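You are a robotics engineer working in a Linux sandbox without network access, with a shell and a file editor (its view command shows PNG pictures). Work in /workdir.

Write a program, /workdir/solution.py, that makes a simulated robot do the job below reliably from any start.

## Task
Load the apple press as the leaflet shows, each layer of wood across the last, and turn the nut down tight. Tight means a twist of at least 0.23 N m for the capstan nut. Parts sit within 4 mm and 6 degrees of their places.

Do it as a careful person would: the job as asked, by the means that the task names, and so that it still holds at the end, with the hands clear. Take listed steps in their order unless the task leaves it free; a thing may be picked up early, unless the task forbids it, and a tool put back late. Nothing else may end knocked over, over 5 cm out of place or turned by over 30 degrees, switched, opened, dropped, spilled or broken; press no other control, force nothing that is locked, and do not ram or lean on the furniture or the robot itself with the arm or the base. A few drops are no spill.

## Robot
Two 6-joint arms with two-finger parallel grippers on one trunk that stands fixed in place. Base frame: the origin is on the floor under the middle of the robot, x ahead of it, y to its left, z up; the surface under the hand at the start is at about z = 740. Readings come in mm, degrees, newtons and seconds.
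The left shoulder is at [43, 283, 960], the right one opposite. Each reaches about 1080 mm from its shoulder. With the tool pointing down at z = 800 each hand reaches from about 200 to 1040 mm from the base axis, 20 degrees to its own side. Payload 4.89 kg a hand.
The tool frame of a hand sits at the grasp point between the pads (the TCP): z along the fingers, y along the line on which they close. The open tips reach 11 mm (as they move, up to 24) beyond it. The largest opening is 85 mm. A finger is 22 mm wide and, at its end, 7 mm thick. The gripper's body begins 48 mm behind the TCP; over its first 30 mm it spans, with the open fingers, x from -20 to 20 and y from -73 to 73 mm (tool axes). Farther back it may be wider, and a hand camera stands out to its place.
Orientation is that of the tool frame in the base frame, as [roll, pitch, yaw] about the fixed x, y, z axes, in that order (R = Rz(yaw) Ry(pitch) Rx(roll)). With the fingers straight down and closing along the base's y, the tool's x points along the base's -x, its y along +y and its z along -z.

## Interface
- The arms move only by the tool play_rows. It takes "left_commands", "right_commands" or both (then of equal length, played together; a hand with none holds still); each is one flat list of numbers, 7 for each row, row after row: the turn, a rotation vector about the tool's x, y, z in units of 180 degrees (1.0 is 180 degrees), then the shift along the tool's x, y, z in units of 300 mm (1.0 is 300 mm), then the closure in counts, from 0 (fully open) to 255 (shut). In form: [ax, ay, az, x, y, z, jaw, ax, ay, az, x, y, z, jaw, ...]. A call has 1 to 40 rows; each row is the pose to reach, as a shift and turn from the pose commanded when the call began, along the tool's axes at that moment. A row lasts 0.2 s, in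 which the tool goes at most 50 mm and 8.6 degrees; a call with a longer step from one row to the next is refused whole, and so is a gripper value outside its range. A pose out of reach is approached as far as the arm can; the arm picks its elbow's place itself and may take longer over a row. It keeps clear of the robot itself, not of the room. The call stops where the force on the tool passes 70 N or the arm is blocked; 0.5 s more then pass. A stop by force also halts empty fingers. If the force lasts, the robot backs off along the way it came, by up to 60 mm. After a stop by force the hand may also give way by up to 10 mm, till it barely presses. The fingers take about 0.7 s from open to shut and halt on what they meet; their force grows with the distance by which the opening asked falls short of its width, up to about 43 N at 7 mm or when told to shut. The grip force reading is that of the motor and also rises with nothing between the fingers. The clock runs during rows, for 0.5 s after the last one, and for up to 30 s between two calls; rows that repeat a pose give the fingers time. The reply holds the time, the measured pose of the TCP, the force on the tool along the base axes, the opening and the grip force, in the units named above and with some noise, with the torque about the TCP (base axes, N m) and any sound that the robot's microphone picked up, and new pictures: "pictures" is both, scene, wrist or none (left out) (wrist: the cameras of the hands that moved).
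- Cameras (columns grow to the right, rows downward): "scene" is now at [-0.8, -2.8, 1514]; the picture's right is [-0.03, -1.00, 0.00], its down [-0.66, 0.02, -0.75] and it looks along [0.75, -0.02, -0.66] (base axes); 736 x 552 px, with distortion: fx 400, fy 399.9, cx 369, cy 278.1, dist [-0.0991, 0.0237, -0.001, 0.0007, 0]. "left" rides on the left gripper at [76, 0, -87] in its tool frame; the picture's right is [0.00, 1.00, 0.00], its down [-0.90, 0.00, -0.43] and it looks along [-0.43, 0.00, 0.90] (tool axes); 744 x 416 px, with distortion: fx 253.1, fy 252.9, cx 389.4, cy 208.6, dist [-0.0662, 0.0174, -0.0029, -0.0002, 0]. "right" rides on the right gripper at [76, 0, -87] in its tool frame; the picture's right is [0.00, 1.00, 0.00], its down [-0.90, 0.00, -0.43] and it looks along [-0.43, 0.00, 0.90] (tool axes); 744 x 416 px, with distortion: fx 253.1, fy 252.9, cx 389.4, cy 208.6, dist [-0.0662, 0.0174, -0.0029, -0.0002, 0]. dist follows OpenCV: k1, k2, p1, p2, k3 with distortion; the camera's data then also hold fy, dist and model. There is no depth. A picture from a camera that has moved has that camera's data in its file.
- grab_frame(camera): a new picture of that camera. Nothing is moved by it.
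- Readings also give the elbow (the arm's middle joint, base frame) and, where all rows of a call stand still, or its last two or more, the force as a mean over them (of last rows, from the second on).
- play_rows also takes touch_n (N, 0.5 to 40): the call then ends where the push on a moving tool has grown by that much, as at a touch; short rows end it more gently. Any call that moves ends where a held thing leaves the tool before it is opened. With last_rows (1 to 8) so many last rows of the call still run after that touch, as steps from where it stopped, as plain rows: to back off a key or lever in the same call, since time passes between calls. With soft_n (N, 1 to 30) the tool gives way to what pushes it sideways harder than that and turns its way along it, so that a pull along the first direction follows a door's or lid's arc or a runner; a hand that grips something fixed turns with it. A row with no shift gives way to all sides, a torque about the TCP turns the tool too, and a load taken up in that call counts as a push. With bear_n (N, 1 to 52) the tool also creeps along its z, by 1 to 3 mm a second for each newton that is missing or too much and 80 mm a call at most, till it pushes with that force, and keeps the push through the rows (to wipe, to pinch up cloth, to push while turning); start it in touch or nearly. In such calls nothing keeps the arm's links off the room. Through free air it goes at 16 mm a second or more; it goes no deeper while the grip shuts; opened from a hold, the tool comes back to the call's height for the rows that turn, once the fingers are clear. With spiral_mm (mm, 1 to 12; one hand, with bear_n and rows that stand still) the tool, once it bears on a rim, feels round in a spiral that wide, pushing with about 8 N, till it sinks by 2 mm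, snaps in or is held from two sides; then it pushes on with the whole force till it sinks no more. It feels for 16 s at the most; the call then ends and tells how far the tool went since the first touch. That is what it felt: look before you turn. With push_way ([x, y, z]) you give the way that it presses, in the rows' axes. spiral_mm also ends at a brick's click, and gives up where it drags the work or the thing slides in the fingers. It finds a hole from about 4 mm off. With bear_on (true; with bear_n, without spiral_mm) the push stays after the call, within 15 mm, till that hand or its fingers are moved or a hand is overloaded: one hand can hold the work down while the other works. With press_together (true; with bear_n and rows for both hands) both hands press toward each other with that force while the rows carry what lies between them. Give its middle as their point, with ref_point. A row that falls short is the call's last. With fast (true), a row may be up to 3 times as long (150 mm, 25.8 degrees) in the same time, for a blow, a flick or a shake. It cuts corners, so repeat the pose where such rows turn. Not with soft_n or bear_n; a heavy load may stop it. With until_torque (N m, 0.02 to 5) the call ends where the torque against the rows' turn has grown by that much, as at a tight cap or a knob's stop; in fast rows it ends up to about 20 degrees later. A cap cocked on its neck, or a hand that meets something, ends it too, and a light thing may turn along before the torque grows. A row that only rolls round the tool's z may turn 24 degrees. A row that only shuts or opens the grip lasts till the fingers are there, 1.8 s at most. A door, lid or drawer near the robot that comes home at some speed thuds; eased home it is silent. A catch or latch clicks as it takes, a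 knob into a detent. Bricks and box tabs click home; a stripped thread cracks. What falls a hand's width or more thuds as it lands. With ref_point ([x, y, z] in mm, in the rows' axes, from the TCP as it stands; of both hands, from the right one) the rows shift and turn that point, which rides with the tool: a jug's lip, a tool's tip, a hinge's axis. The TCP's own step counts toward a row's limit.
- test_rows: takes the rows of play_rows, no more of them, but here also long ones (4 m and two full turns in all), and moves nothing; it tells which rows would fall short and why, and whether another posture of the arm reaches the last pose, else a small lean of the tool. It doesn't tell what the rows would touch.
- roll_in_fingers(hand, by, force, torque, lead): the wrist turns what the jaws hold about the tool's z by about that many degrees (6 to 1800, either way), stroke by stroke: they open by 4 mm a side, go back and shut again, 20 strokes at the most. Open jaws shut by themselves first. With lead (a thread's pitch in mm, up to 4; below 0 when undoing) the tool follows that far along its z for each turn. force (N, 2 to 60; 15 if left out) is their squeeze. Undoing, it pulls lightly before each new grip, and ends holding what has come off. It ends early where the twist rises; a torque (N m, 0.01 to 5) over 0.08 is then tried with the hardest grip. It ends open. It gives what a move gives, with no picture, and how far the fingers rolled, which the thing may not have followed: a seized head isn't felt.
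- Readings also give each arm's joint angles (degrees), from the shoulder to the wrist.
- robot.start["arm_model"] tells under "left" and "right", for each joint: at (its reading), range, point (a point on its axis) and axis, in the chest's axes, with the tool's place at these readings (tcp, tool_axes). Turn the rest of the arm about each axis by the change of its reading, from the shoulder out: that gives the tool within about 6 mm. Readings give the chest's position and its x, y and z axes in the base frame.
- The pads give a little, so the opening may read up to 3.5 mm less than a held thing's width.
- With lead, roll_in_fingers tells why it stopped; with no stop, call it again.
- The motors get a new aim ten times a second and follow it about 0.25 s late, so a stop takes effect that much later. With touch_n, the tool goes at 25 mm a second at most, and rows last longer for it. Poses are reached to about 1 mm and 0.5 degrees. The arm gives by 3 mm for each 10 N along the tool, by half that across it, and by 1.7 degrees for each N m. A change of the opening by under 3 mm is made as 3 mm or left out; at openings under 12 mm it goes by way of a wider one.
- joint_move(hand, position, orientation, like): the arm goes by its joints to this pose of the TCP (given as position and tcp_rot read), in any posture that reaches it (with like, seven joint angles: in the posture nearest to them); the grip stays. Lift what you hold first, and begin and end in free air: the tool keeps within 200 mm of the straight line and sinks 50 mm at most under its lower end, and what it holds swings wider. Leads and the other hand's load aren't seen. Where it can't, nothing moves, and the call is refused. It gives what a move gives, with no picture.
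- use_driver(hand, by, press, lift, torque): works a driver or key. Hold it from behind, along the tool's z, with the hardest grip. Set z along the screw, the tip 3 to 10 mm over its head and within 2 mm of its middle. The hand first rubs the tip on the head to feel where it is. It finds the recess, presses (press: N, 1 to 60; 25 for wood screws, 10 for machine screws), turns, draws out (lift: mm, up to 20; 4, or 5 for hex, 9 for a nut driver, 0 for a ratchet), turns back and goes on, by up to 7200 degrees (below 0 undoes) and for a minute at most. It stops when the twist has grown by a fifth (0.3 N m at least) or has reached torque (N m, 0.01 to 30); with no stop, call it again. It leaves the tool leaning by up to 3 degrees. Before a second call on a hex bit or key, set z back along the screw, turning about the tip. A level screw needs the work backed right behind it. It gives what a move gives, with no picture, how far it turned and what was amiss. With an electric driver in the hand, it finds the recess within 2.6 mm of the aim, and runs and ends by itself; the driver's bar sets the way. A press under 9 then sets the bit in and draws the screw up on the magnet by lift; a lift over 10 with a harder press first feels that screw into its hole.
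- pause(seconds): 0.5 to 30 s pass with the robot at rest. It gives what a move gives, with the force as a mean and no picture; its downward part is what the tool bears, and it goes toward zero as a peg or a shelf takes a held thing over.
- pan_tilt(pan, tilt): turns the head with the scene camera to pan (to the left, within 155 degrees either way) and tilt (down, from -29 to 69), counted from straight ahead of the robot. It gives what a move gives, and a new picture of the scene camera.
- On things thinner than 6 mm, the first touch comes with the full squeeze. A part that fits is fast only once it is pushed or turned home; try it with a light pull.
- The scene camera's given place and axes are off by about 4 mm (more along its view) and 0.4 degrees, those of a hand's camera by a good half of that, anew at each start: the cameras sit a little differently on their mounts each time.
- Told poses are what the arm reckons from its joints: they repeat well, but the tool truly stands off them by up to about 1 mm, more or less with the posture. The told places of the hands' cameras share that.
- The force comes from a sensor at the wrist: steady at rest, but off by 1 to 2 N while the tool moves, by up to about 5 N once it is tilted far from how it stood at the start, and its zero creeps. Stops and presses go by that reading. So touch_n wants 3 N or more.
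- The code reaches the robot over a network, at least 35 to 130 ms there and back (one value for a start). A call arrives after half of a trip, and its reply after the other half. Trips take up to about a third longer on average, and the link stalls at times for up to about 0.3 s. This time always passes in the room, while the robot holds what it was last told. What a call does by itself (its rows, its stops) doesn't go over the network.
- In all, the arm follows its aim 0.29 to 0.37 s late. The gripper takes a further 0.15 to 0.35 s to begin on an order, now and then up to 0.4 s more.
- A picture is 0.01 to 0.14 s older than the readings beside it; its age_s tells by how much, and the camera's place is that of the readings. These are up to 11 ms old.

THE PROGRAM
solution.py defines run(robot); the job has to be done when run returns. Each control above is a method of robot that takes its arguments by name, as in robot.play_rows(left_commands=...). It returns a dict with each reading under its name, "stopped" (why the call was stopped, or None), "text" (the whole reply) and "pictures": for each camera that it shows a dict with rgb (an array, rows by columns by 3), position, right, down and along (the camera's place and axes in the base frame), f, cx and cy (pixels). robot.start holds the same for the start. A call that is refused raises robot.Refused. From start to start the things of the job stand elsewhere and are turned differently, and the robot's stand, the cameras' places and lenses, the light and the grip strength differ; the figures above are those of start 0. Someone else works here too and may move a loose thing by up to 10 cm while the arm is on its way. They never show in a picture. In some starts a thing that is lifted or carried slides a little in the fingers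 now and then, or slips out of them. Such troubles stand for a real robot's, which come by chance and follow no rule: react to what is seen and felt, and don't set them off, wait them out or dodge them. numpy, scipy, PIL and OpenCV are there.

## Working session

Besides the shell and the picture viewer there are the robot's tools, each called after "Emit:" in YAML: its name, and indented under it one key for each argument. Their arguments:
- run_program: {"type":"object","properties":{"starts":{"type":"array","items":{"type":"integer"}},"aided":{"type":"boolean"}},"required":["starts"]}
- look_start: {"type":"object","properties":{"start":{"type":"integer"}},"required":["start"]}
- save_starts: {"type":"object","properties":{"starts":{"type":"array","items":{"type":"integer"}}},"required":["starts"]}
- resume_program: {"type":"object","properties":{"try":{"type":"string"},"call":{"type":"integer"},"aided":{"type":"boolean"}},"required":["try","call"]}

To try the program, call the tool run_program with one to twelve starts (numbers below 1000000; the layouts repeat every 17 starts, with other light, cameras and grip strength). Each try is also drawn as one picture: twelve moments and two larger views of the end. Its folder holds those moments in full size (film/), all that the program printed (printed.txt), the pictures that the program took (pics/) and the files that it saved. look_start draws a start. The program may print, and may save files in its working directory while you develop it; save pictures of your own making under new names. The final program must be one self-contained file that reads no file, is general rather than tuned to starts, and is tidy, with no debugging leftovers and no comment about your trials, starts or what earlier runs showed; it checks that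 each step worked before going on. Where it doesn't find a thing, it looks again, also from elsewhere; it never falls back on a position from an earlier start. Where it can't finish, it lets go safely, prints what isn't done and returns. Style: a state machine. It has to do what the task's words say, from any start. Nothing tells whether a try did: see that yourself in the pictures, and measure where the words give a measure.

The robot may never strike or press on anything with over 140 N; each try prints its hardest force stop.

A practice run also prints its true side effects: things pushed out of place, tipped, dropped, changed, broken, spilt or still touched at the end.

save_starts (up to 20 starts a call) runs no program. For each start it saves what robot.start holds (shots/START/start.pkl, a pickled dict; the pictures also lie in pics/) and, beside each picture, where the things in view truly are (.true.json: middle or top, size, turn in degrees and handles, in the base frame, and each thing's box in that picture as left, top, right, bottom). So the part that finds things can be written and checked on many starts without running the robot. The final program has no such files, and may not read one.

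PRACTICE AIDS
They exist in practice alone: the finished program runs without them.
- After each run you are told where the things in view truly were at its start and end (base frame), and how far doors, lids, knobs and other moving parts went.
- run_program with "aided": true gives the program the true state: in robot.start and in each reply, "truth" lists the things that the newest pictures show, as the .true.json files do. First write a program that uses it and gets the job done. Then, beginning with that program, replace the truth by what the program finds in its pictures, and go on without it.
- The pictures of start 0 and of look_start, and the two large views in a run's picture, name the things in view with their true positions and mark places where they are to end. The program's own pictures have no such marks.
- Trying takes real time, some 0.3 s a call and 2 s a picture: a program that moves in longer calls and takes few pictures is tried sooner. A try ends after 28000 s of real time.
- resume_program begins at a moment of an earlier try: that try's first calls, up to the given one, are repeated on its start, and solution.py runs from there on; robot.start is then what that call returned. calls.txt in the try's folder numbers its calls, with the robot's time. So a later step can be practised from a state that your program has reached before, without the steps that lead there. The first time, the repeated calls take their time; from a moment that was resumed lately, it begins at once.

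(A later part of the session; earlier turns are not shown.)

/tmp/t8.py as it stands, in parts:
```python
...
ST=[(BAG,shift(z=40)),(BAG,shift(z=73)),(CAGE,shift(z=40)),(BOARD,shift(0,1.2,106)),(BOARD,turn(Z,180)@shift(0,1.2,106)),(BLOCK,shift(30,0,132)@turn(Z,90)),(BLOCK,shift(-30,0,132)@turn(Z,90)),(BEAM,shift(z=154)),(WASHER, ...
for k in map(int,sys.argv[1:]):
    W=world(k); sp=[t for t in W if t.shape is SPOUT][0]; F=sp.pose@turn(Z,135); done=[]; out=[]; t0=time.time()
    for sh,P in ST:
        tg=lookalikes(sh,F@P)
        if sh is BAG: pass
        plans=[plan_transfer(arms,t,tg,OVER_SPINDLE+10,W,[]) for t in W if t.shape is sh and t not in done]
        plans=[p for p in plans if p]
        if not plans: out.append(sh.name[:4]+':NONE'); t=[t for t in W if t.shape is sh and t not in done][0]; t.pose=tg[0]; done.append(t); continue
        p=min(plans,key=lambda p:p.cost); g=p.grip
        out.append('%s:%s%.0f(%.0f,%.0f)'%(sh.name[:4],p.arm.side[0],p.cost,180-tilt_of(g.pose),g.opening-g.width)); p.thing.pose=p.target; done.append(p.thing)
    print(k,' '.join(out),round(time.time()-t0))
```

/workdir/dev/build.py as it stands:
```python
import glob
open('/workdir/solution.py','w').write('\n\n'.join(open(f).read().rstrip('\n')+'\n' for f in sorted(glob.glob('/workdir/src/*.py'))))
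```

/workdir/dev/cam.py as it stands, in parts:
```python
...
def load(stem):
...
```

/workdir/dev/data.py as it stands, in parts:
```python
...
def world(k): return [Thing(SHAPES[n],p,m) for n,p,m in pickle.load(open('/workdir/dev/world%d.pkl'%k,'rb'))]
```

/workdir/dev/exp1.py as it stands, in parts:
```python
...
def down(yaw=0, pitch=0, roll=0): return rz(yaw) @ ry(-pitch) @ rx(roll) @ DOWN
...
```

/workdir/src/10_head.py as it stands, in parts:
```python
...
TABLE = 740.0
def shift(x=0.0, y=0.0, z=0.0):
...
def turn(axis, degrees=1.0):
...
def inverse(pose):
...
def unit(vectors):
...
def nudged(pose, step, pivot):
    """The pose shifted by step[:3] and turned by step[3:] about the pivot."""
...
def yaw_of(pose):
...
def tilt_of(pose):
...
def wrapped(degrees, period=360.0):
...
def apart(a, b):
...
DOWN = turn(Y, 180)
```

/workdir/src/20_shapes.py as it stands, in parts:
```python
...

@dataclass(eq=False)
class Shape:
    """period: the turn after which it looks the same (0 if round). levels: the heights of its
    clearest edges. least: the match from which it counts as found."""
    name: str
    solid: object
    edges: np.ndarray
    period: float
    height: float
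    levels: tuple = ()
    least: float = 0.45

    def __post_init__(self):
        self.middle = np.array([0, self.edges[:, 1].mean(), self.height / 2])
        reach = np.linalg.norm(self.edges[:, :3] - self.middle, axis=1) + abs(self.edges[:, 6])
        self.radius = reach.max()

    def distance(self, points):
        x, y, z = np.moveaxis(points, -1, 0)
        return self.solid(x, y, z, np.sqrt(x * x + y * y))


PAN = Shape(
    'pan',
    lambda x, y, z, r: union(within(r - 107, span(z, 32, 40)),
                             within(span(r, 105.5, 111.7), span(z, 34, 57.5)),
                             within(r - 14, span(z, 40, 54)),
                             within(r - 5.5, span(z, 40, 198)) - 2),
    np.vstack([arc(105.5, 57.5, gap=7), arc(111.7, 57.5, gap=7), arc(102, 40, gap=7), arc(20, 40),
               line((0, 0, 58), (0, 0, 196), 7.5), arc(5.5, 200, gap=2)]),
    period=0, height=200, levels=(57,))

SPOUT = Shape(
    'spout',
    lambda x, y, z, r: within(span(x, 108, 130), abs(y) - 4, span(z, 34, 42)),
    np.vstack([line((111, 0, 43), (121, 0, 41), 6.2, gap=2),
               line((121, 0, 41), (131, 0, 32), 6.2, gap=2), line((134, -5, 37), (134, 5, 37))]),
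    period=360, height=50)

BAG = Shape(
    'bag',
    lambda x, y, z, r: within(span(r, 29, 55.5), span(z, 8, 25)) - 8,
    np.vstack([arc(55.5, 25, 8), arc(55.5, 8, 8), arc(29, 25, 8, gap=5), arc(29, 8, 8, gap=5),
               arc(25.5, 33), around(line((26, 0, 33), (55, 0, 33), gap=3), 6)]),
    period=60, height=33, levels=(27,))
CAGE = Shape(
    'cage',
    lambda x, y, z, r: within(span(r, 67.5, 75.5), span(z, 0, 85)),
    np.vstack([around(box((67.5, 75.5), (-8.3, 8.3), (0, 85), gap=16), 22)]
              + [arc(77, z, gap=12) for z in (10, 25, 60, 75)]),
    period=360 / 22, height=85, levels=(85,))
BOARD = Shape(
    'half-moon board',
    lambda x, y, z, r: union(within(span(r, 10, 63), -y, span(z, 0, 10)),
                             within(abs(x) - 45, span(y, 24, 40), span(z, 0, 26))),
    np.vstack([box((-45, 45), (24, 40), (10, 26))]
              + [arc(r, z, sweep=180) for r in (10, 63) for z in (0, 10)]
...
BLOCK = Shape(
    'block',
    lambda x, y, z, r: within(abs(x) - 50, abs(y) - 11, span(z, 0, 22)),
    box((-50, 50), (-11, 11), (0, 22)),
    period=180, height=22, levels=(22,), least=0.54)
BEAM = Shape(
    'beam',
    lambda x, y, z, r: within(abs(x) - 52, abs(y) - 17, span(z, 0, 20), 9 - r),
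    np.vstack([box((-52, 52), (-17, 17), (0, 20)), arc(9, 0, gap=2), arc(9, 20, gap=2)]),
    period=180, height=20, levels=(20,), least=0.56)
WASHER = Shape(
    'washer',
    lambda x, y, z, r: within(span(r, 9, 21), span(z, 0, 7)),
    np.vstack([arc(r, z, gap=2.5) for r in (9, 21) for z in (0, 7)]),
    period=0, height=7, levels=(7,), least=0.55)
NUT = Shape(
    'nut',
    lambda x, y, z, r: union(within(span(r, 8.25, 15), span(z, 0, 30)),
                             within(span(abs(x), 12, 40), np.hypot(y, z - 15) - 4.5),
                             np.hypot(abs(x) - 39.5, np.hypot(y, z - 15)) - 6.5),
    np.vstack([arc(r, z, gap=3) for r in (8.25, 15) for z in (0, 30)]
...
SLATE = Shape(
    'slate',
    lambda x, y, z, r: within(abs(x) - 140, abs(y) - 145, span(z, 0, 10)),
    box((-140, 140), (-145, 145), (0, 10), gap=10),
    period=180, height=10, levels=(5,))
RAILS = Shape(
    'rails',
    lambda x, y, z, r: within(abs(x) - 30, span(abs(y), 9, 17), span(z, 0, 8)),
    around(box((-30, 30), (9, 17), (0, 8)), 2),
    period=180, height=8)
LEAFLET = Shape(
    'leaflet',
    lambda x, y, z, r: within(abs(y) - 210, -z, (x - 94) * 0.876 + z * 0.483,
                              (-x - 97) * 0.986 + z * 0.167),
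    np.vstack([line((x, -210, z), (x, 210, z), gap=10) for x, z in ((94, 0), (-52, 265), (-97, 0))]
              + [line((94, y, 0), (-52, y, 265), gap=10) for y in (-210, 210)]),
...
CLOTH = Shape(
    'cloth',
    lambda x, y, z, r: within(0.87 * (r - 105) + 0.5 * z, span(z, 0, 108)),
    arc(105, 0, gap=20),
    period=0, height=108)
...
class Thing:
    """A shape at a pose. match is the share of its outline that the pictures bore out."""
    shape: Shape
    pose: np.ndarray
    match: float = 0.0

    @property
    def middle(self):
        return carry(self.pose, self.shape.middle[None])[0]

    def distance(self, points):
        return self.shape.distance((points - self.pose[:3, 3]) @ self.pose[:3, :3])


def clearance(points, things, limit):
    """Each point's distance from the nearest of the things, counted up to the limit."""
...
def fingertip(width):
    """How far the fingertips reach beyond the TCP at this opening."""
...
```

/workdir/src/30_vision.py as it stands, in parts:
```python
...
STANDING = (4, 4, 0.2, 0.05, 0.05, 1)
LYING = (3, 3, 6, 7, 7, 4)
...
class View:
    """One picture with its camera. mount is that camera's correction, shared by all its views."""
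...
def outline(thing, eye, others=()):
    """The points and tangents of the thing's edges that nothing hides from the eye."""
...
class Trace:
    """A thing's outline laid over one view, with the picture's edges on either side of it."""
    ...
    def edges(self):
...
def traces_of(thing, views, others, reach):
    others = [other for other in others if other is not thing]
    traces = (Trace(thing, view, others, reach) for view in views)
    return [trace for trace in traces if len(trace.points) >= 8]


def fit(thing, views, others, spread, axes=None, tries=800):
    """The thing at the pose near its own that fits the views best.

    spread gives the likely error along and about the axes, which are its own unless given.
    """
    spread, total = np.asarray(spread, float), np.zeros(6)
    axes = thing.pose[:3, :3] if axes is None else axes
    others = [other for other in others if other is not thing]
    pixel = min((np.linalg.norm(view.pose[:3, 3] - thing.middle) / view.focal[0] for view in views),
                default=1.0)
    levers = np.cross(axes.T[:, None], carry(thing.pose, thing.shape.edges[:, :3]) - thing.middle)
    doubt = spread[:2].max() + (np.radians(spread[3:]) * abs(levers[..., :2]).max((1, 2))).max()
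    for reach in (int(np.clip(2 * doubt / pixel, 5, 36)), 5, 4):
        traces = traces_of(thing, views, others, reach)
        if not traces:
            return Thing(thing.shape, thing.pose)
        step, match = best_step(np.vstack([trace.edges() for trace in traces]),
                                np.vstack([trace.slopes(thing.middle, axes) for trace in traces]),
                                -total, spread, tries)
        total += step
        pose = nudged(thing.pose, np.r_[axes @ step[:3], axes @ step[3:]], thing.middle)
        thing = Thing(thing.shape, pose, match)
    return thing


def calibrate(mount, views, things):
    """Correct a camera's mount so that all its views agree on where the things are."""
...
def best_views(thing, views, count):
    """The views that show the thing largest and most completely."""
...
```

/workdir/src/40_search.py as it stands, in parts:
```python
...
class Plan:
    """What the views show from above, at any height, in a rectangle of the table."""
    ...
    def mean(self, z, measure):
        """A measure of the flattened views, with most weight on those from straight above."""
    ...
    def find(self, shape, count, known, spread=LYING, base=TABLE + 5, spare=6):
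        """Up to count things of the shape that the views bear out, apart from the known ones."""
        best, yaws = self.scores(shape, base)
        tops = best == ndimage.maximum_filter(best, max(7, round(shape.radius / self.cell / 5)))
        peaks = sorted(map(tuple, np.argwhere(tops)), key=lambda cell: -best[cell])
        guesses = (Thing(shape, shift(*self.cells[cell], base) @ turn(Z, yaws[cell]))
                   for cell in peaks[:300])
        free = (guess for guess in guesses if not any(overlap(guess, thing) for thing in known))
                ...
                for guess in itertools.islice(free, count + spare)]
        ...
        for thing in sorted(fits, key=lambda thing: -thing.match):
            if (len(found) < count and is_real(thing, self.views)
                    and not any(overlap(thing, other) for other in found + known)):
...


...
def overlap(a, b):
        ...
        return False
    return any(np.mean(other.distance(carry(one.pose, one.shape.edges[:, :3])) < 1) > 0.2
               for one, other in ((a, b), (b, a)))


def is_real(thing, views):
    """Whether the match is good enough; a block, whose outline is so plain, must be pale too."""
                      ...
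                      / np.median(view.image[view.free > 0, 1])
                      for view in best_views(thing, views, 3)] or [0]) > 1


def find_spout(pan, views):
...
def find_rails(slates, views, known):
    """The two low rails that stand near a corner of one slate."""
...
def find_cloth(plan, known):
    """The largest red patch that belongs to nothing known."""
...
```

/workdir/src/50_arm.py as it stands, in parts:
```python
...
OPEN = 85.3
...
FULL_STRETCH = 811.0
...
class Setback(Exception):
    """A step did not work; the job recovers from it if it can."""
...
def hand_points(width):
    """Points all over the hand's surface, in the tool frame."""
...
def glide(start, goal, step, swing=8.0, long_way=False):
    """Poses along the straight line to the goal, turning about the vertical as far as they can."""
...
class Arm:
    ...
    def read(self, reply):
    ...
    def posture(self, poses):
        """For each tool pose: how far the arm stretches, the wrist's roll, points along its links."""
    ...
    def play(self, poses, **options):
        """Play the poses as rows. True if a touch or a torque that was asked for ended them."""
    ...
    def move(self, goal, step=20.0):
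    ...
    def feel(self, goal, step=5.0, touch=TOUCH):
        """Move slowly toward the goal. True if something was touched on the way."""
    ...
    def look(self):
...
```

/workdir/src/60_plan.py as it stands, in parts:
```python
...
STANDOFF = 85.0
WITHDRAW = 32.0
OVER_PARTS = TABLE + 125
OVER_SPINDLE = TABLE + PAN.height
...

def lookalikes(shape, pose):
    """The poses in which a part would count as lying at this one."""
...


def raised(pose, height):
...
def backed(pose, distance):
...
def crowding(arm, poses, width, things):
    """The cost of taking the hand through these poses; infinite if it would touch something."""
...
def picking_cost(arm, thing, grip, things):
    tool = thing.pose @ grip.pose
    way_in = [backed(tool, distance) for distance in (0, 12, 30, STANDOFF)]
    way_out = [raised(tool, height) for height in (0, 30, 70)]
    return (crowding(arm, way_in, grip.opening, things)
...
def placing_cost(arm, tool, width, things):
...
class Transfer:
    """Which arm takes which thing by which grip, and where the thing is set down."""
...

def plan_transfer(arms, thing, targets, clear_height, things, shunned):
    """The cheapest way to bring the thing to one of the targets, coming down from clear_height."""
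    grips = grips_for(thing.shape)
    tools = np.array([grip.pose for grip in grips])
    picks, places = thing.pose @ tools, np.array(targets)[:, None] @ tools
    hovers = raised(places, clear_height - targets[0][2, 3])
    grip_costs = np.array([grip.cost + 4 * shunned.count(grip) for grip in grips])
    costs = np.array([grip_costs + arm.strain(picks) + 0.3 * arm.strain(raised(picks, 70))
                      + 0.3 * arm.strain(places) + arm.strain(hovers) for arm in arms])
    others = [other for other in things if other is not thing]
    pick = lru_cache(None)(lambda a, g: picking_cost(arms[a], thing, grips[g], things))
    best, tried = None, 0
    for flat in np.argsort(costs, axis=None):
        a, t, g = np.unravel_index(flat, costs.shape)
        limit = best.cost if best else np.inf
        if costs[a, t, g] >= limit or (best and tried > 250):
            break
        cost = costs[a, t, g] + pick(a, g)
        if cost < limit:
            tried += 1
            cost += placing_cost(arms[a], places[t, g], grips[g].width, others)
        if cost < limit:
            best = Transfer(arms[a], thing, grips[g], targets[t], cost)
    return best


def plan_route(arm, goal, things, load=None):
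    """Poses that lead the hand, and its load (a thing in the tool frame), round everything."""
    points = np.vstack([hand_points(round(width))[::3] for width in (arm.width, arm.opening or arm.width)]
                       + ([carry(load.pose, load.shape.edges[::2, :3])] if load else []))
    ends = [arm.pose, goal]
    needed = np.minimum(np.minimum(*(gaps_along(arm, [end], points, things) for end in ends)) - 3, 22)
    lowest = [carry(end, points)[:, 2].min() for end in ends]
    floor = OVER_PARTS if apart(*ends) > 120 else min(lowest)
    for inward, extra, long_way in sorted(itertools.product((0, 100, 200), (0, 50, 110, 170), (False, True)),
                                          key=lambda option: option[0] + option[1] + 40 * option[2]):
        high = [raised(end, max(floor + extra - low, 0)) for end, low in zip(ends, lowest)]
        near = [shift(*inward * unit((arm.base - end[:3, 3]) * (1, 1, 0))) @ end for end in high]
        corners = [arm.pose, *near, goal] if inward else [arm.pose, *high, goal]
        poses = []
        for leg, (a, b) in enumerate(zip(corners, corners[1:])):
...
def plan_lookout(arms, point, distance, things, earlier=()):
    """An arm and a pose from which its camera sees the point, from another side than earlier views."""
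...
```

```bash
cd /workdir; python3 - <<'E'
p='src/20_shapes.py'; s=open(p).read()
s=s.replace('''    """A shape at a pose. match is the share of its outline that the pictures bore out."""
    shape: Shape
    pose: np.ndarray
    match: float = 0.0
''','''    """A shape at a pose. match is the share of its outline that the views bore out."""
    shape: Shape
    pose: np.ndarray
    match: float = 0.0
    views: list = field(default_factory=list)
''')
open(p,'w').write(s)
p='src/30_vision.py'; s=open(p).read()
s=s.replace("thing = Thing(thing.shape, pose, match)","thing = Thing(thing.shape, pose, match, views)")
s=s.replace("    others = [other for other in others if other is not thing]\n    traces = (Trace","    others = [other for other in others if other is not thing]\n    traces = (Trace")
open(p,'w').write(s)
p='src/40_search.py'; s=open(p).read()
s=s.replace('''    return any(np.mean(other.distance(carry(one.pose, one.shape.edges[:, :3])) < 1) > 0.2
               for one, other in ((a, b), (b, a)))''','''    mine, theirs = (carry(thing.pose, thing.shape.edges[:, :3]) for thing in (a, b))
    upper = mine[mine[:, 2] >= a.middle[2]]
    return np.mean(b.distance(upper) < 1) > 0.2 or np.mean(a.distance(theirs) < -2) > 0.15''')
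s=s.replace("is_real(thing, self.views)","is_real(thing)").replace("def is_real(thing, views):","def is_real(thing):").replace("for view in best_views(thing, views, 3)] or [0]) > 1","for view in thing.views]) > 1")
s+='''

def find_leaflet(scene, views, known):
    plan = Plan([scene], (250, -800), (1350, 800), cell=5)
    guesses = plan.find(LEAFLET, 4, known, (12, 20, 3, 0.3, 0.3, 2), TABLE, spare=100)
    fits = [fit(guess, [scene] + best_views(guess, views, 4), known, (6, 6, 0.5, 0.1, 0.1, 1))
            for guess in guesses]
    return sorted(filter(is_real, fits), key=lambda leaflet: -leaflet.match)[:1]
'''
open(p,'w').write(s)
p='src/60_plan.py'; s=open(p).read()
a=s.index('@dataclass(eq=False)\nclass Grip'); b=s.index('def lookalikes')
s=s[:a]+'''@dataclass(eq=False)
class Grip:
    """The tool's pose in a part's frame, the part's width there, and the opening to come with.

    askew: how far the pads stand off the part's faces. aside: where the part is let go, seen
    from its place, so that a finger in its hole keeps off the spindle.
    """
    pose: np.ndarray
    width: float
    opening: float
    cost: float
    askew: float
    aside: np.ndarray


def pinches(frame, width, cost, leans=(0,), gaps=(16, 8), rolls=(0, -8, 8, -15, 15), aside=np.eye(4)):
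    """Grips with the fingertips no lower than the frame's origin, closing along its y."""
    for lean, gap, roll, flip in itertools.product(leans, gaps, rolls, (0, 180)):
        lift = 11 * math.sin(math.radians(abs(lean))) + width / 4 * math.sin(math.radians(abs(roll)))
        tips = frame @ shift(z=lift) @ turn(Y, lean) @ turn(X, roll) @ turn(Z, flip)
        yield Grip(tips @ DOWN @ shift(z=-fingertip(width)), width, width + gap,
                   cost + (lean / 20) ** 2 + 2 * (gap < gaps[0]) + 1.2 * abs(roll), abs(roll), aside)


@lru_cache(None)
def grips_for(shape):
    leans = (0, -12, 12, -22, 22, -32, 32)
    spun = [turn(Z, spin) for spin in range(0, 360, 15)]
    kinds = {
        BAG: (pinches(spin @ shift(0, 41, 14) @ turn(X, -18), 48, 0, gaps=(12,), rolls=(0,),
                      aside=shift(*7 * spin[:3, 1])) for spin in spun),
        CAGE: (pinches(turn(Z, slat * CAGE.period) @ shift(72, 0, 69) @ turn(Z, 90), 11, 0,
                       gaps=(17,), rolls=(0, -8, 8)) for slat in range(22)),
        BOARD: (pinches(shift(x, 32, 12), 16, (x / 25) ** 2, leans) for x in range(-32, 33, 8)),
        BLOCK: (pinches(shift(x, 0, z), 22, (x / 25) ** 2 + z / 5, leans)
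                for x in range(-36, 37, 9) for z in (4, 9)),
        BEAM: (pinches(shift(x, 0, z), 34, (x / 15) ** 2 + z / 5, leans)
               for x in range(-30, 31, 10) for z in (3.5, 8)),
        WASHER: (pinches(spin @ shift(z=1.8), 42, 0, (0, -7, 7, -13, 13), (14, 7), (0,))
                 for spin in spun[:12]),
        NUT: (pinches(turn(Z, spin) @ shift(z=5), 30, (spin / 20) ** 2, leans[:5], rolls=(0, -8, 8))
              for spin in (0, -14, 14, -28, 28))}
    return [grip for kind in kinds[shape] for grip in kind]


'''+s[b:]
a=s.index('def plan_transfer'); b=s.index('def plan_route')
s=s[:a]+'''def plan_transfer(arms, thing, targets, clear_height, things, shunned):
    """The cheapest way to bring the thing to one of the targets, coming down from clear_height."""
    grips = grips_for(thing.shape)
    picks = thing.pose @ np.array([grip.pose for grip in grips])
    places = np.array(targets)[:, None] @ np.array([grip.aside @ grip.pose for grip in grips])
    hovers = raised(places, clear_height - targets[0][2, 3])
    grip_costs = np.array([grip.cost + 4 * shunned.count(grip) for grip in grips])
    costs = np.array([grip_costs + arm.strain(picks) + 0.3 * arm.strain(raised(picks, 50))
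                      + 0.3 * arm.strain(places) + arm.strain(hovers) for arm in arms])
    others = [other for other in things if other is not thing]
    pick = lru_cache(None)(lambda a, g: picking_cost(arms[a], thing, grips[g], things))
    best, tried = None, 0
    for flat in np.argsort(costs, axis=None):
        a, t, g = np.unravel_index(flat, costs.shape)
        limit = best.cost if best else np.inf
        if costs[a, t, g] >= limit or tried + pick.cache_info().currsize > (300 if best else 2500):
            break
        cost = costs[a, t, g] + pick(a, g)
        if cost < limit:
            tried += 1
            cost += placing_cost(arms[a], places[t, g], grips[g].width, others)
        if cost < limit:
            best = Transfer(arms[a], thing, grips[g], targets[t] @ grips[g].aside, cost)
    return best


def resting_places(shape, things):
    """Poses on free patches of the slates, those that both arms reach most easily first."""
    others = [thing for thing in things if thing.shape is not SLATE]
    inset = np.linspace(-1, 1, 7) * (135 - shape.radius)
    spots = [slate.pose @ shift(x, y, SLATE.height) for slate in things if slate.shape is SLATE
             for x in inset for y in inset]
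    free = [spot for spot in spots
            if clearance(raised(spot, 8)[None, :3, 3], others, 200)[0] > shape.radius + 20]
    free.sort(key=lambda spot: spot[0, 3] + abs(spot[1, 3]))
    return [spot @ turn(Z, yaw) @ shift(*-shape.middle[:2])
            for spot in free[::4][:4] for yaw in range(0, 360, 30)]


def plan_stroke(arms, nut, things, wanted):
    """The arm, grip and angle with which the nut can be turned farthest clockwise in one go."""
    grips = [grip for grip in grips_for(NUT) if not grip.askew]
    angles = np.arange(-5, wanted + 10, 5)
    tools = (nut.pose @ np.array([turn(Z, -angle) for angle in angles]))[None] \\
        @ np.array([grip.pose for grip in grips])[:, None]
    options = []
    for arm in arms:
        strains, rolls = arm.strain(tools), arm.posture(tools)[1]
        fine = np.isfinite(strains) & (abs(np.diff(rolls, prepend=rolls[:, :1])) < 90)
        fine &= np.isfinite(arm.strain(raised(tools, 10)))
        for grip, count, strain in zip(grips, np.cumprod(fine, 1).sum(1), strains[:, 1]):
            if count > 6:
                cost = 25 * grip.cost + 2 * strain + apart(arm.pose, nut.pose) / 5 - angles[count - 2]
                options.append((cost, arm, grip, angles[count - 2]))
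    for _, arm, grip, angle in sorted(options, key=lambda option: option[0]):
        if picking_cost(arm, nut, grip, things) < 20:
            return arm, grip, angle
    raise Setback('the nut cannot be reached')


'''+s[b:]
s=s.replace("for distance in (0, 12, 30, STANDOFF)]","for distance in (0, 12, 30, 55)]").replace("for height in (0, 30, 70)]","for height in (0, 20, 50)]")
open(p,'w').write(s)
E
cat > src/70_job.py <<'E'
# ---------------------------------------------------------------------------------------------
# The job
# ---------------------------------------------------------------------------------------------

# The leaflet's layers, about the spindle, with x along the beam and z from the table. The nut's
# place is on the spindle's tip, from where it is turned down.
LAYERS = [
    (BAG, [shift(z=40)]),
    (BAG, [shift(z=73)]),
    (CAGE, [shift(z=40)]),
    (BOARD, [turn(Z, yaw) @ shift(0, 1.2, 106) for yaw in (0, 180)]),
    (BLOCK, [shift(x, 0, 132) @ turn(Z, 90) for x in (30, -30)]),
    (BEAM, [shift(z=154)]),
    (WASHER, [shift(z=174)]),
    (NUT, [shift(z=193)])]
SEARCH_ORDER = (CAGE, BAG, NUT, BOARD, BEAM, BLOCK, WASHER)
BEAM_FROM_SPOUT = 135.0
NUT_SEAT = 181.0
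THREAD_PITCH = 2.0
TIGHT = 0.35
MOST_SETBACKS = 10


class State(Enum):
    SURVEY = auto()
    CHOOSE = auto()
    APPROACH = auto()
    GRASP = auto()
    CARRY = auto()
    LOWER = auto()
    RELEASE = auto()
    CHECK = auto()
    NUDGE = auto()
    SCREW = auto()
    TIGHTEN = auto()
    RECOVER = auto()
    SEARCH = auto()
    FINISH = auto()
    DONE = auto()


def misfit(thing, place):
    """How far a thing is from a place: across, in height, in turn and in tilt."""
    local = inverse(place) @ thing.pose
    offset = carry(local, thing.shape.middle[None])[0] - thing.shape.middle
    round_part = thing.shape in (BAG, CAGE, WASHER, NUT)
    twist = 0.0 if round_part else wrapped(yaw_of(local), thing.shape.period)
    return np.array([math.hypot(*offset[:2]), abs(offset[2]), abs(twist), tilt_of(local)])


class Job:
    """Each state is the method of its name, which returns the next state."""

    def __init__(self, robot):
        self.robot = robot
        self.arms = [Arm(robot, 'left'), Arm(robot, 'right')]
        self.arm = self.arms[0]
        self.scene_mount = np.zeros(6)
        self.pan = self.spout = None
        self.fixtures, self.loose, self.stack = [], [], []
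        self.layers = [(shape, list(places)) for shape, places in LAYERS]
        self.transfer = self.place = self.load = self.suspect = None
        self.shunned = []
        self.setbacks = self.surveys = self.strokes = self.nudges = 0
        self.tight = False

    def run(self):
        state = State.SURVEY
        while state is not State.DONE:
            try:
                state = getattr(self, state.name.lower())()
            except Setback as setback:
                print(f'{state.name.lower()}: {setback}')
                self.setbacks += 1
                state = State.RECOVER if self.setbacks <= MOST_SETBACKS else State.FINISH

    # What is known

    @property
    def things(self):
        return [thing for thing in (self.pan, self.spout) if thing] + self.fixtures + self.stack + self.loose

    @property
    def frame(self):
        """The frame of LAYERS."""
        return shift(*self.pan.pose[:3, 3]) @ turn(Z, yaw_of(self.spout.pose) + BEAM_FROM_SPOUT)

    def missing(self, shape):
        wanted = sum(len(places) for kind, places in self.layers if kind is shape)
        return wanted - sum(thing.shape is shape for thing in self.loose)

    def in_press(self, thing):
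        return math.dist(thing.middle[:2], self.pan.middle[:2]) < 110

    # Moving and looking

    def travel(self, arm, goal, opening=None):
        """Take an arm to the goal through free air, with the other arm out of the way."""
        if arm is not self.arm:
            self.go_home()
            self.arm = arm
        if opening is not None:
            arm.opening = opening
        arm.play(plan_route(arm, goal, self.things, self.load))

    def go_home(self):
        if apart(self.arm.pose, self.arm.home) > 10:
            self.travel(self.arm, self.arm.home, OPEN)

    def look_at(self, point, distance, count=1, arms=None, earlier=()):
        views = []
        for _ in range(count):
            arm, pose = plan_lookout(arms or self.arms, point, distance, self.things, [*earlier, *views])
            self.travel(arm, pose, OPEN)
            views.append(arm.look())
        return views

    def sweep(self):
        """Views of the whole table from both hands; each sweep looks from other places."""
        ahead, aside, yaw = 50 * (self.surveys % 3), 60 * (self.surveys % 2), 40 * (self.surveys % 3)
        self.surveys += 1
        views = []
        for arm in self.arms:
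            for x, y in ((520, 430), (520, 150), (680, 150), (800, 150), (800, 430), (680, 430)):
                lean = turn(Y, -14 if x > 700 else 0) @ turn(Z, arm.sign * yaw)
                pose = shift(x - ahead, arm.sign * (y - aside), TABLE + 315) @ lean @ DOWN
                if np.isfinite(arm.strain(pose)):
                    self.travel(arm, pose, OPEN)
                    views.append(arm.look())
        return views

    def find_parts(self, plan, bases=(TABLE + 5,)):
        for shape, base in itertools.product(SEARCH_ORDER, bases):
            if self.missing(shape) > 0:
                self.loose += plan.find(shape, self.missing(shape), self.things, base=base)

    def follow_pan(self, views, hidden_by=()):
        """Measure the pan again; what is on it goes along."""
        pan = fit(self.pan, views, self.things + list(hidden_by), (2, 2, 0.05, 0.02, 0.02, 0.02))
        if pan.match < 0.4:
            return False
        step = shift(*(pan.pose - self.pan.pose)[:2, 3])
        for thing in [self.pan, self.spout] + self.stack:
            thing.pose = step @ thing.pose
        return True

    def has_gone(self, thing, view):
        """Whether a view shows enough of a thing's place to tell that it is no longer there."""
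        if not best_views(thing, [view], 1):
            return False
        shown = len(Trace(thing, view, [other for other in self.things if other is not thing], 1).points)
        whole = len(outline(thing, view.pose[:3, 3])[0])
        return shown > 0.6 * whole and fit(thing, [view], self.things, (1.5,) * 6).match < 0.33

    def measure_load(self, view):
        """Where the held part sits in the fingers."""
        tool, askew = self.arm.pose, self.transfer.grip.askew
        expected = Thing(self.load.shape, tool @ self.load.pose)
        held = fit(expected, [view], [], (2, 1, 1, 1.5 + askew, 3, 2), tool[:3, :3])
        slid = fit(expected, [view], [], (8, 2, 8, 4 + askew, 12, 5), tool[:3, :3], tries=4000)
        held = slid if slid.match > held.match + 0.04 else held
        if held.match < 0.3:
            raise Setback(f'the {held.shape.name} is not seen in the fingers')
        self.load = Thing(held.shape, inverse(tool) @ held.pose, held.match)
        return held

    def aim(self):
        """The tool pose that puts the held part on its target."""
        target = self.transfer.target
        if self.place is not None:
            target = shift(*self.pan.pose[:3, 3]) @ target
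        shape, now = self.load.shape, self.arm.pose @ self.load.pose
        if shape is WASHER:
            planned = yaw_of(target @ self.transfer.grip.pose @ self.load.pose)
            target = target @ turn(Z, planned - yaw_of(target))
        return target @ inverse(self.load.pose)

    # States

    def survey(self):
        for arm in self.arms:
            self.arm = arm
            self.go_home()
        scene = View(self.robot.pan_tilt(pan=0, tilt=42)['pictures']['scene'], self.scene_mount)
        views = self.sweep()
        area = (380, -720), (1100, 720)
        pans = Plan(views, *area, cell=3).find(PAN, 1, [], STANDING, TABLE)
        if not pans:
            raise Setback('the pan is not found')
        pan = pans[0]
        for arm in self.arms[::-1]:
            views += self.look_round(arm, pan)
            calibrate(arm.mount, [view for view in views if view.mount is arm.mount], [pan])
        self.pan = fit(pan, best_views(pan, views, 8), [], STANDING)
        self.spout = find_spout(self.pan, views)
        if not is_real(self.spout):
            self.pan = self.spout = None
            raise Setback('the spout is not found')
        plan = Plan(views, *area)
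        self.find_parts(plan)
        self.fixtures = plan.find(SLATE, 2, self.things, STANDING, TABLE, spare=20)
        self.fixtures += find_rails(self.fixtures, views, self.things)
        self.fixtures += find_leaflet(scene, views, self.things)
        self.fixtures += find_cloth(Plan(views + [scene], (250, -800), (1350, 800), 6), self.things)
        return State.CHOOSE

    def look_round(self, arm, pan):
        """Views of the pan with the hand turned all ways, which bring out the camera's errors."""
        views = []
        for yaw in (0, 75, 150, -75, -150):
            for lean in (0, 10, 20, 30):
                toward = unit(np.cross(Z, arm.base - pan.middle))
                pose = (shift(*pan.pose[:3, 3]) @ turn(toward, lean) @ turn(Z, yaw)
                        @ shift(z=300 / math.cos(math.radians(lean))) @ DOWN)
                if arm.strain(pose) < 4:
                    self.travel(arm, pose, OPEN)
                    views.append(arm.look())
                    break
        return views

    def choose(self):
        """Plan the next transfer: into the press if that can be done well, else to a handier spot."""
        shape, places = self.layers[0]
        parts = [thing for thing in self.loose if thing.shape is shape]
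        if not parts:
            raise Setback(f'no {shape.name} is in sight')
        parts = [thing for thing in parts if self.in_press(thing)] or parts
        plans = {(i, j): plan_transfer(self.arms, part, lookalikes(shape, self.frame @ place),
                                       OVER_SPINDLE + 10, self.things, self.shunned)
                 for i, part in enumerate(parts) for j, place in enumerate(places)}
        costs = {pair: min(plan.cost, 35) if plan else 35 for pair, plan in plans.items()}
        i, j = min(costs, key=lambda pair: 1.01 * costs[pair] + costs.get((1 - pair[0], 1 - pair[1]), 0))
        self.transfer, self.place = plans[i, j], j
        if costs[i, j] >= 35:
            spots = resting_places(shape, self.things)
            detour = spots and plan_transfer(self.arms, parts[i], spots, OVER_PARTS - 60,
                                             self.things, self.shunned)
            if detour and (not self.transfer or detour.cost + 10 < self.transfer.cost):
                self.transfer, self.place = detour, None
        if not self.transfer:
            self.suspect = parts[i].middle
            raise Setback(f'no way to take the {shape.name}')
        if self.place is not None:
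            self.transfer.target = shift(*-self.pan.pose[:3, 3]) @ self.transfer.target
        return State.APPROACH

    def approach(self):
        """Come to the part and see that it and its neighbours still lie as they did."""
        arm, thing, grip = self.transfer.arm, self.transfer.thing, self.transfer.grip
        self.suspect = thing.middle
        hover = backed(thing.pose @ grip.pose, STANDOFF)
        if np.isfinite(arm.strain(hover)) and crowding(arm, [hover], OPEN, self.things) < 1:
            self.travel(arm, hover, OPEN)
            view = arm.look()
        else:
            view, = self.look_at(thing.middle, 220, arms=[arm])
        seen = fit(thing, [view], self.things, (2.5, 2.5, 1.5, 2, 2, 3))
        if seen.match < 0.4 or np.linalg.norm(seen.middle - thing.middle) > 5:
            raise Setback(f'the {thing.shape.name} is not where it was')
        for other in self.loose:
            if other is not thing and apart(other.pose, thing.pose) < 260 and self.has_gone(other, view):
                self.suspect = other.middle
                raise Setback(f'a {other.shape.name} is not where it was')
        thing.pose = fit(thing, thing.views + [view], self.things, (2, 2, 2, 3, 3, 2)).pose
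        thing.views = thing.views + [view]
        if not np.isfinite(picking_cost(arm, thing, grip, self.things)):
            self.shunned.append(grip)
            return State.CHOOSE
        return State.GRASP

    def grasp(self):
        arm, thing, grip = self.transfer.arm, self.transfer.thing, self.transfer.grip
        tool = thing.pose @ grip.pose
        self.shunned.append(grip)
        self.travel(arm, backed(tool, 45), grip.opening)
        arm.grip(grip.opening)
        if arm.feel(tool) and apart(arm.pose, tool) > 2:
            raise Setback(f'the fingers met something on the way to the {thing.shape.name}')
        arm.grip(0)
        if abs(arm.width - grip.width) > 3.5 + grip.askew / 4:
            raise Setback(f'the {thing.shape.name} is not between the fingers ({arm.width:.0f} mm)')
        self.loose.remove(thing)
        self.load = Thing(thing.shape, inverse(arm.pose) @ thing.pose)
        self.lift(OVER_SPINDLE + 10 - thing.pose[2, 3] if self.in_press(thing) else 35)
        return State.CARRY

    def lift(self, height):
        if self.arm.feel(raised(self.arm.pose, height), touch=15):
            raise Setback(f'the {self.load.shape.name} is caught')

    def hover(self):
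        """The pose over the target from which the held part is let down."""
        tool = self.aim()
        if self.place is None:
            return raised(tool, 40)
        heights = OVER_SPINDLE - (tool @ self.load.pose)[2, 3] + np.array([28, 20, 14, 9, 5])
        return next((raised(tool, height) for height in heights
                     if self.arm.strain(raised(tool, height)) < 5), raised(tool, heights[-1]))

    def carry(self):
        arm, hover = self.arm, self.hover()
        if self.place is not None and math.dist(arm.pose[:2, 3], hover[:2, 3]) > 40:
            back = unit((arm.base - hover[:3, 3]) * (1, 1, 0))
            self.travel(arm, shift(*(self.load.shape.radius + 30) * back) @ hover)
            if arm.feel(hover):
                raise Setback(f'the {self.load.shape.name} met something over the press')
        else:
            self.travel(arm, hover)
        view = arm.look()
        held = self.measure_load(view)
        if self.place is not None and not self.follow_pan([view], [held]):
            raise Setback('the pan is not where it was')
        return State.LOWER

    def lower(self):
        """Let the part down by touch, and set it right if it did not arrive as it should."""
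        arm, shape = self.arm, self.load.shape
        arm.move(self.hover())
        for _ in range(5):
            tool = self.aim()
            height = arm.pose[2, 3] - tool[2, 3]
            arm.move(raised(tool, height), step=5)
            over_tip = OVER_SPINDLE - (tool @ self.load.pose)[2, 3]
            stages = [(over_tip + 2, 5), (over_tip - 8, 2), (5, 5), (-1.5, 2)]
            for level, step in stages if self.place is not None else stages[2:]:
                if -2 < level < height - 1 and arm.feel(raised(tool, level), step):
                    break
            held = self.measure_load(arm.look())
            across, high, twist, tilt = misfit(held, tool @ self.load.pose)
            if across < 2 and twist < 2.5 and tilt < 4 and high < (10 if shape is BAG else 3):
                return State.RELEASE
            self.lift(5)
        raise Setback(f'the {shape.name} does not go down')

    def release(self):
        arm = self.arm
        thing = Thing(self.load.shape, arm.pose @ self.load.pose)
        self.load, self.suspect = None, thing.middle
        self.let_go()
        self.loose.append(thing)
        self.transfer.thing, self.nudges = thing, 0
        return State.CHECK

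    def let_go(self):
        arm = self.arm
        arm.grip(arm.width + 5)
        arm.move(backed(arm.pose, WITHDRAW), step=6)
        self.rise()

    def rise(self):
        """Lift the empty hand until its fingers are over everything but the leaflet."""
        arm = self.arm
        near_press = self.pan and math.dist(arm.pose[:2, 3], self.pan.middle[:2]) < 200
        lowest = carry(arm.pose, hand_points(round(arm.width)))[:, 2].min()
        way = glide(arm.pose, raised(arm.pose, max((OVER_SPINDLE + 8 if near_press else OVER_PARTS) - lowest, 0)), 15)
        reachable = list(itertools.takewhile(lambda pose: arm.posture(pose)[0] < FULL_STRETCH, way))
        arm.play(reachable + reachable[-1:])

    def check(self):
        """See where the part came to lie."""
        thing, shape = self.transfer.thing, self.transfer.thing.shape
        if self.place is None:
            views = self.look_at(thing.middle, 220, count=2)
            self.loose[self.loose.index(thing)] = fit(thing, views, self.things, LYING)
            return State.CHOOSE
        views = []
        for spread in ((3, 3, 0.5, 1, 1, 3), (5, 5, 4, 5, 5, 6)):
            views += self.look_at(self.pan.middle + 60 * Z, 230, arms=[self.arm], earlier=views)
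            self.follow_pan(views)
            place = self.frame @ self.layers[0][1][self.place]
            if shape is BAG:
                thing.pose[2, 3] = place[2, 3]
            seen = fit(thing, views, self.things, spread)
            across, high, twist, tilt = misfit(seen, place)
            level = seen.match > 0.4 and high < 4 and tilt < 4
            if level and shape is BAG and across > (1.5 if self.nudges < 2 else 2.5) and self.nudges < 5:
                thing.pose = seen.pose
                return State.NUDGE
            if level and across < 3 and twist < 4:
                return self.accept(thing, seen)
        thing.pose, thing.views = seen.pose, views
        raise Setback(f'the {shape.name} lies {across:.0f} mm and {max(twist, tilt):.0f} degrees off its place')

    def accept(self, thing, seen):
        self.loose.remove(thing)
        self.stack.append(seen)
        del self.layers[0][1][self.place]
        if not self.layers[0][1]:
            del self.layers[0]
        self.setbacks, self.shunned = 0, []
        print(f'The {thing.shape.name} is in place.')
        return State.CHOOSE if self.layers else State.SCREW

    def nudge(self):
        """Push a bag to the middle with the shut fingers."""
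        bag, self.nudges = self.transfer.thing, self.nudges + 1
        offset = (bag.middle - self.pan.middle)[:2]
        side = shift(*self.pan.middle[:2], bag.pose[2, 3]) @ turn(Z, math.degrees(math.atan2(offset[1], offset[0])))
        options = []
        for arm, lean, flip in itertools.product(self.arms, (18, 8, 0), (0, 180)):
            reach = 63.5 + (8.5 if lean == 18 else 10.5 if lean else 12.5)
            end = side @ shift(reach, 0, 13) @ turn(Y, lean) @ turn(Z, 90 + flip) @ DOWN @ shift(z=-fingertip(0))
            start = shift(*(np.linalg.norm(offset) + 6) * side[:3, 0]) @ end
            above = raised(start, 70)
            cost = (arm.strain(end) + arm.strain(above) + crowding(arm, [start, above], 0, self.things)
                    + (18 - lean) / 4 + 3 * (arm is not self.arm))
            options.append((cost, arm, above, start, end))
        cost, arm, above, start, end = min(options, key=lambda option: option[0])
        if not np.isfinite(cost):
            raise Setback('the bag cannot be pushed to the middle')
        self.travel(arm, raised(above, 60) if arm.strain(raised(above, 60)) < 5 else above, 0)
        arm.grip(0)
        if not arm.feel(start):
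            arm.feel(end, step=1.5, touch=10)
            arm.move(start, step=5)
        self.rise()
        bag.pose = shift(*-offset) @ bag.pose
        return State.CHECK

    def grip_nut(self, wanted):
        """Take the nut for a stroke of up to the wanted angle. Gives the grip, angle and idle torque."""
        nut = self.stack[-1]
        arm, grip, angle = plan_stroke(self.arms, nut, self.things, wanted)
        tool = nut.pose @ grip.pose
        self.travel(arm, backed(tool, WITHDRAW + 4), grip.opening)
        if arm.feel(tool) and apart(arm.pose, tool) > 2:
            raise Setback('the fingers met something on the way to the nut')
        arm.grip(grip.opening)
        idle = self.twist()
        arm.grip(0)
        if abs(arm.width - grip.width) > 3.5:
            raise Setback('the nut is not between the fingers')
        return angle, idle

    def twist(self):
        """The torque about the spindle with which the nut resists being turned clockwise."""
        lever = (self.arm.pose[:3, 3] - self.pan.middle) / 1000
        return self.arm.torque[2] + np.cross(lever, self.arm.force)[2]

    def turn_nut(self, angle, press=0.0, **options):
        """Turn the gripped nut clockwise about the spindle, following the thread down."""
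        arm, nut, start = self.arm, self.stack[-1], self.arm.pose
        steps = np.linspace(0, angle, math.ceil(angle / 7.5) + 1)[1:]
        stopped = arm.play([nudged(start, np.array([0, 0, -press - THREAD_PITCH * step / 360, 0, 0, -step]),
                                   self.pan.middle) for step in steps], **options)
        nut.pose = nut.pose @ turn(Z, yaw_of(arm.pose @ inverse(start)))
        return stopped

    def measure_nut(self):
        """Its height over the seat, from a look."""
        nut = self.stack[-1]
        views = self.look_at(nut.middle, 170, arms=[self.arm])
        seen = fit(nut, views, self.things, (1, 1, 3, 1, 1, 15), tries=2000)
        if not is_real(seen):
            raise Setback('the nut is not seen on the spindle')
        height = seen.pose[2, 3] - self.pan.pose[2, 3]
        nut.pose = shift(*self.pan.pose[:2, 3], seen.pose[2, 3]) @ turn(Z, yaw_of(seen.pose))
        return height - NUT_SEAT

    def screw(self):
        """One stroke of the nut on its way down."""
        self.strokes += 1
        if self.strokes > 40:
            return State.FINISH
        height = self.measure_nut()
        angle, _ = self.grip_nut(335)
        seated = self.turn_nut(angle, press=1.2 if height > 9 else 0, until_torque=0.13)
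        self.let_go()
        return State.TIGHTEN if seated else State.SCREW

    def tighten(self):
        if self.measure_nut() > 3:
            return State.SCREW
        angle, idle = self.grip_nut(120)
        for _ in range(int(angle / 3)):
            self.turn_nut(3)
            self.arm.grip(0)
            if self.twist() - idle >= TIGHT:
                self.tight = True
                print(f'The nut is tight, at {self.twist() - idle:.2f} N m.')
                break
        self.let_go()
        return State.FINISH if self.tight else State.SCREW

    def recover(self):
        arm = self.arm
        if self.load and arm.width > 4:
            self.lift(max(self.hover()[2, 3] - arm.pose[2, 3], 0))
            return State.CARRY
        if self.load:
            self.suspect, self.load = (arm.pose @ self.load.pose)[:3, 3], None
        if arm.width < OPEN - 5:
            self.let_go()
        self.rise()
        return State.SURVEY if not self.pan else State.SEARCH if self.layers else State.SCREW

    def search(self):
        """Look afresh round the place where something was amiss, then over the whole table."""
        if self.suspect is not None:
            centre, self.suspect = np.r_[self.suspect[:2], TABLE + 30], None
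            views = self.look_at(centre, 340, count=3)
            plan = Plan(views, centre[:2] - 220, centre[:2] + 220)
            nearby = [thing for thing in self.loose if math.dist(thing.middle[:2], centre[:2]) < 200]
        else:
            views = self.sweep()
            plan, nearby = Plan(views, (300, -760), (1140, 760)), list(self.loose)
        for thing in nearby:
            seen = fit(thing, best_views(thing, views, 3), self.things, LYING)
            self.loose.remove(thing)
            self.loose += [seen] if is_real(seen) else []
        top = max(thing.pose[2, 3] + thing.shape.height for thing in self.stack) if self.stack else TABLE + 40
        self.find_parts(plan, (TABLE + 5, TABLE + 40, top))
        return State.CHOOSE

    def finish(self):
        for arm in (self.arm, *self.arms):
            try:
                self.travel(arm, arm.home, OPEN)
            except Setback as setback:
                print(f'finish: {setback}')
        if not self.tight:
            left = [shape.name for shape, places in self.layers for _ in places]
            print('Not done:', ', '.join(left + ['tightening the nut']))
        return State.DONE


def run(robot):
    Job(robot).run()
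E
python3 - <<'E'
s=open('/tmp/t8.py').read()
s=s[:s.index('ST=')]+'''
for k in map(int,sys.argv[1:]):
    W=world(k); J=Job(r); J.pan=W[0]; J.spout=[t for t in W if t.shape is SPOUT][0]
    J.loose=[t for t in W if t.shape in SEARCH_ORDER]; J.fixtures=[t for t in W if t.shape in(SLATE,RAILS,LEAFLET,CLOTH)]
    out=[]; t0=time.time()
    while J.layers:
        try: J.choose()
        except Setback as e: out.append(str(e)); break
        p=J.transfer; g=p.grip; sh=p.thing.shape
        out.append('%s%s:%s%.0f(%.0f,%.0f%s)'%('VIA' if J.place is None else '',sh.name[:4],p.arm.side[0],p.cost,180-tilt_of(g.pose),g.opening-g.width,',a%d'%g.askew if g.askew else ''))
        if J.place is None: p.thing.pose=p.target; continue
        p.thing.pose=shift(*J.pan.pose[:3,3])@p.target@inverse(g.aside); J.loose.remove(p.thing); J.stack.append(p.thing); del J.layers[0][1][J.place]
        if not J.layers[0][1]: del J.layers[0]
    else:
        nut=J.stack[-1]; tot=0; n=0
        while tot<2160 and n<40:
            a,g,an=plan_stroke(J.arms,nut,J.things,335); nut.pose=nut.pose@turn(Z,-an)@shift(z=-an/180); a.pose=nut.pose@g.pose; tot+=an; n+=1
        out.append('strokes %d'%n)
    print(k,' '.join(out),round(time.time()-t0))
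'''
open('/workdir/dev/plantest.py','w').write(s)
E
python3 dev/build.py; export OMP_NUM_THREADS=1 OPENBLAS_NUM_THREADS=1; python3 dev/plantest.py 0 1 2 3 4 5 6 7 8 > /tmp/o1 & python3 dev/plantest.py 9 10 11 12 13 14 15 16 >/tmp/o2; wait; cat /tmp/o1 /tmp/o2
```

```text
0 bag:l7(18,12) bag:r8(18,12) cage:l5(0,17) half:l8(22,16) half:l8(12,16) bloc:r6(12,16) bloc:r6(12,16) beam:r4(0,16) wash:r9(7,14) nut:r8(22,16) strokes 8 23
1 bag:l6(18,12) bag:r7(18,12) cage:l5(0,17) half:l8(22,16) half:l11(32,16) bloc:r6(12,16) bloc:r6(12,16) beam:r5(12,16) wash:r14(7,14) nut:r4(12,16) strokes 8 16
2 bag:r5(18,12) bag:r7(18,12) cage:l10(0,17) half:r8(12,16) half:l10(22,16) bloc:r6(12,16) bloc:r7(12,16) beam:r5(0,16) wash:r11(7,14) nut:r4(12,16) strokes 8 26
3 bag:r7(18,12) bag:l9(18,12) cage:l6(0,17) half:l8(12,16) half:l9(22,16) bloc:r6(12,16) bloc:r7(12,16) beam:r5(0,16) wash:r7(13,14) nut:r4(12,16) strokes 8 20
4 bag:l7(18,12) bag:r7(18,12) cage:l5(0,17) half:l8(22,16) half:l8(22,16) bloc:r6(12,16) bloc:r9(12,16) beam:r5(0,16) wash:r8(7,14) nut:r4(12,16) strokes 8 28
5 bag:r5(18,12) bag:l7(18,12) cage:l5(0,17) half:l8(22,16) half:l8(22,16) bloc:r7(12,16) bloc:r6(12,16) beam:r4(0,16) wash:r9(13,14) nut:r4(12,16) strokes 8 23
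6 bag:l5(18,12) bag:r7(18,12) cage:l7(0,17) half:l8(22,16) half:l22(32,16) bloc:r6(12,16) bloc:r7(12,16) beam:r6(22,16) wash:r13(13,14) nut:r8(22,16) strokes 18 13
7 bag:l7(18,12) bag:r8(18,12) cage:l5(0,17) half:l8(22,16) half:l9(22,16) bloc:r6(12,16) bloc:r6(12,16) beam:r4(0,16) wash:r7(13,14) nut:r3(0,16) strokes 8 24
8 bag:r6(18,12) bag:l8(18,12) cage:l6(0,17) half:l9(22,16) half:l10(22,16) bloc:r7(12,16) bloc:r7(12,16) beam:r5(0,16) wash:r7(13,14) nut:r4(12,16) strokes 8 25
9 bag:r7(18,12) bag:r9(18,12) cage:l5(0,17) half:l8(22,16) half:r11(22,16) bloc:r6(12,16) bloc:r6(12,16) beam:r5(0,16) wash:r11(7,14) nut:r5(12,16) strokes 12 23
10 bag:r7(18,12) bag:l8(18,12) cage:r4(0,17) half:r7(22,16) half:r8(22,16) bloc:l7(12,16) bloc:l7(0,16) beam:l5(0,16) wash:l10(7,14) nut:l3(0,16) strokes 9 23
11 bag:r5(18,12) bag:l7(18,12) cage:l5(0,17) half:l8(22,16) half:l9(22,16) bloc:r6(12,16) bloc:r6(12,16) beam:r5(0,16) wash:r14(7,14) nut:r3(12,16) strokes 12 29
12 bag:r7(18,12) bag:l8(18,12) cage:l6(0,17) half:l8(22,16) half:l10(22,16) bloc:r6(12,16) bloc:r6(12,16) beam:r5(12,16) wash:r10(7,14) nut:r4(12,16) strokes 8 23
13 bag:r5(18,12) bag:l6(18,12) cage:l6(0,17) half:l12(32,16) half:l22(32,16) bloc:r6(12,16) bloc:r8(12,16) beam:r7(22,16) wash:r5(13,14) nut:r3(12,16) strokes 8 14
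14 bag:r8(18,12) bag:l8(18,12) cage:l5(0,17) half:l8(12,16) half:l8(12,16) bloc:r6(12,16) bloc:r7(12,16) beam:r5(12,16) wash:r6(13,14) nut:r4(12,16) strokes 8 21
15 bag:r5(18,12) bag:l7(18,12) cage:l8(0,17) half:l8(22,16) half:l10(32,16) bloc:r6(12,16) bloc:r6(12,16) beam:r7(22,16) wash:r8(13,14) nut:r5(12,16) strokes 12 12
16 bag:r7(18,12) bag:l8(18,12) cage:l7(0,17) half:l8(22,16) half:l12(32,16) bloc:r6(12,16) bloc:r7(12,16) beam:r24(23,16,a8) wash:r4(7,14) nut:r5(12,16) strokes 8 17
```

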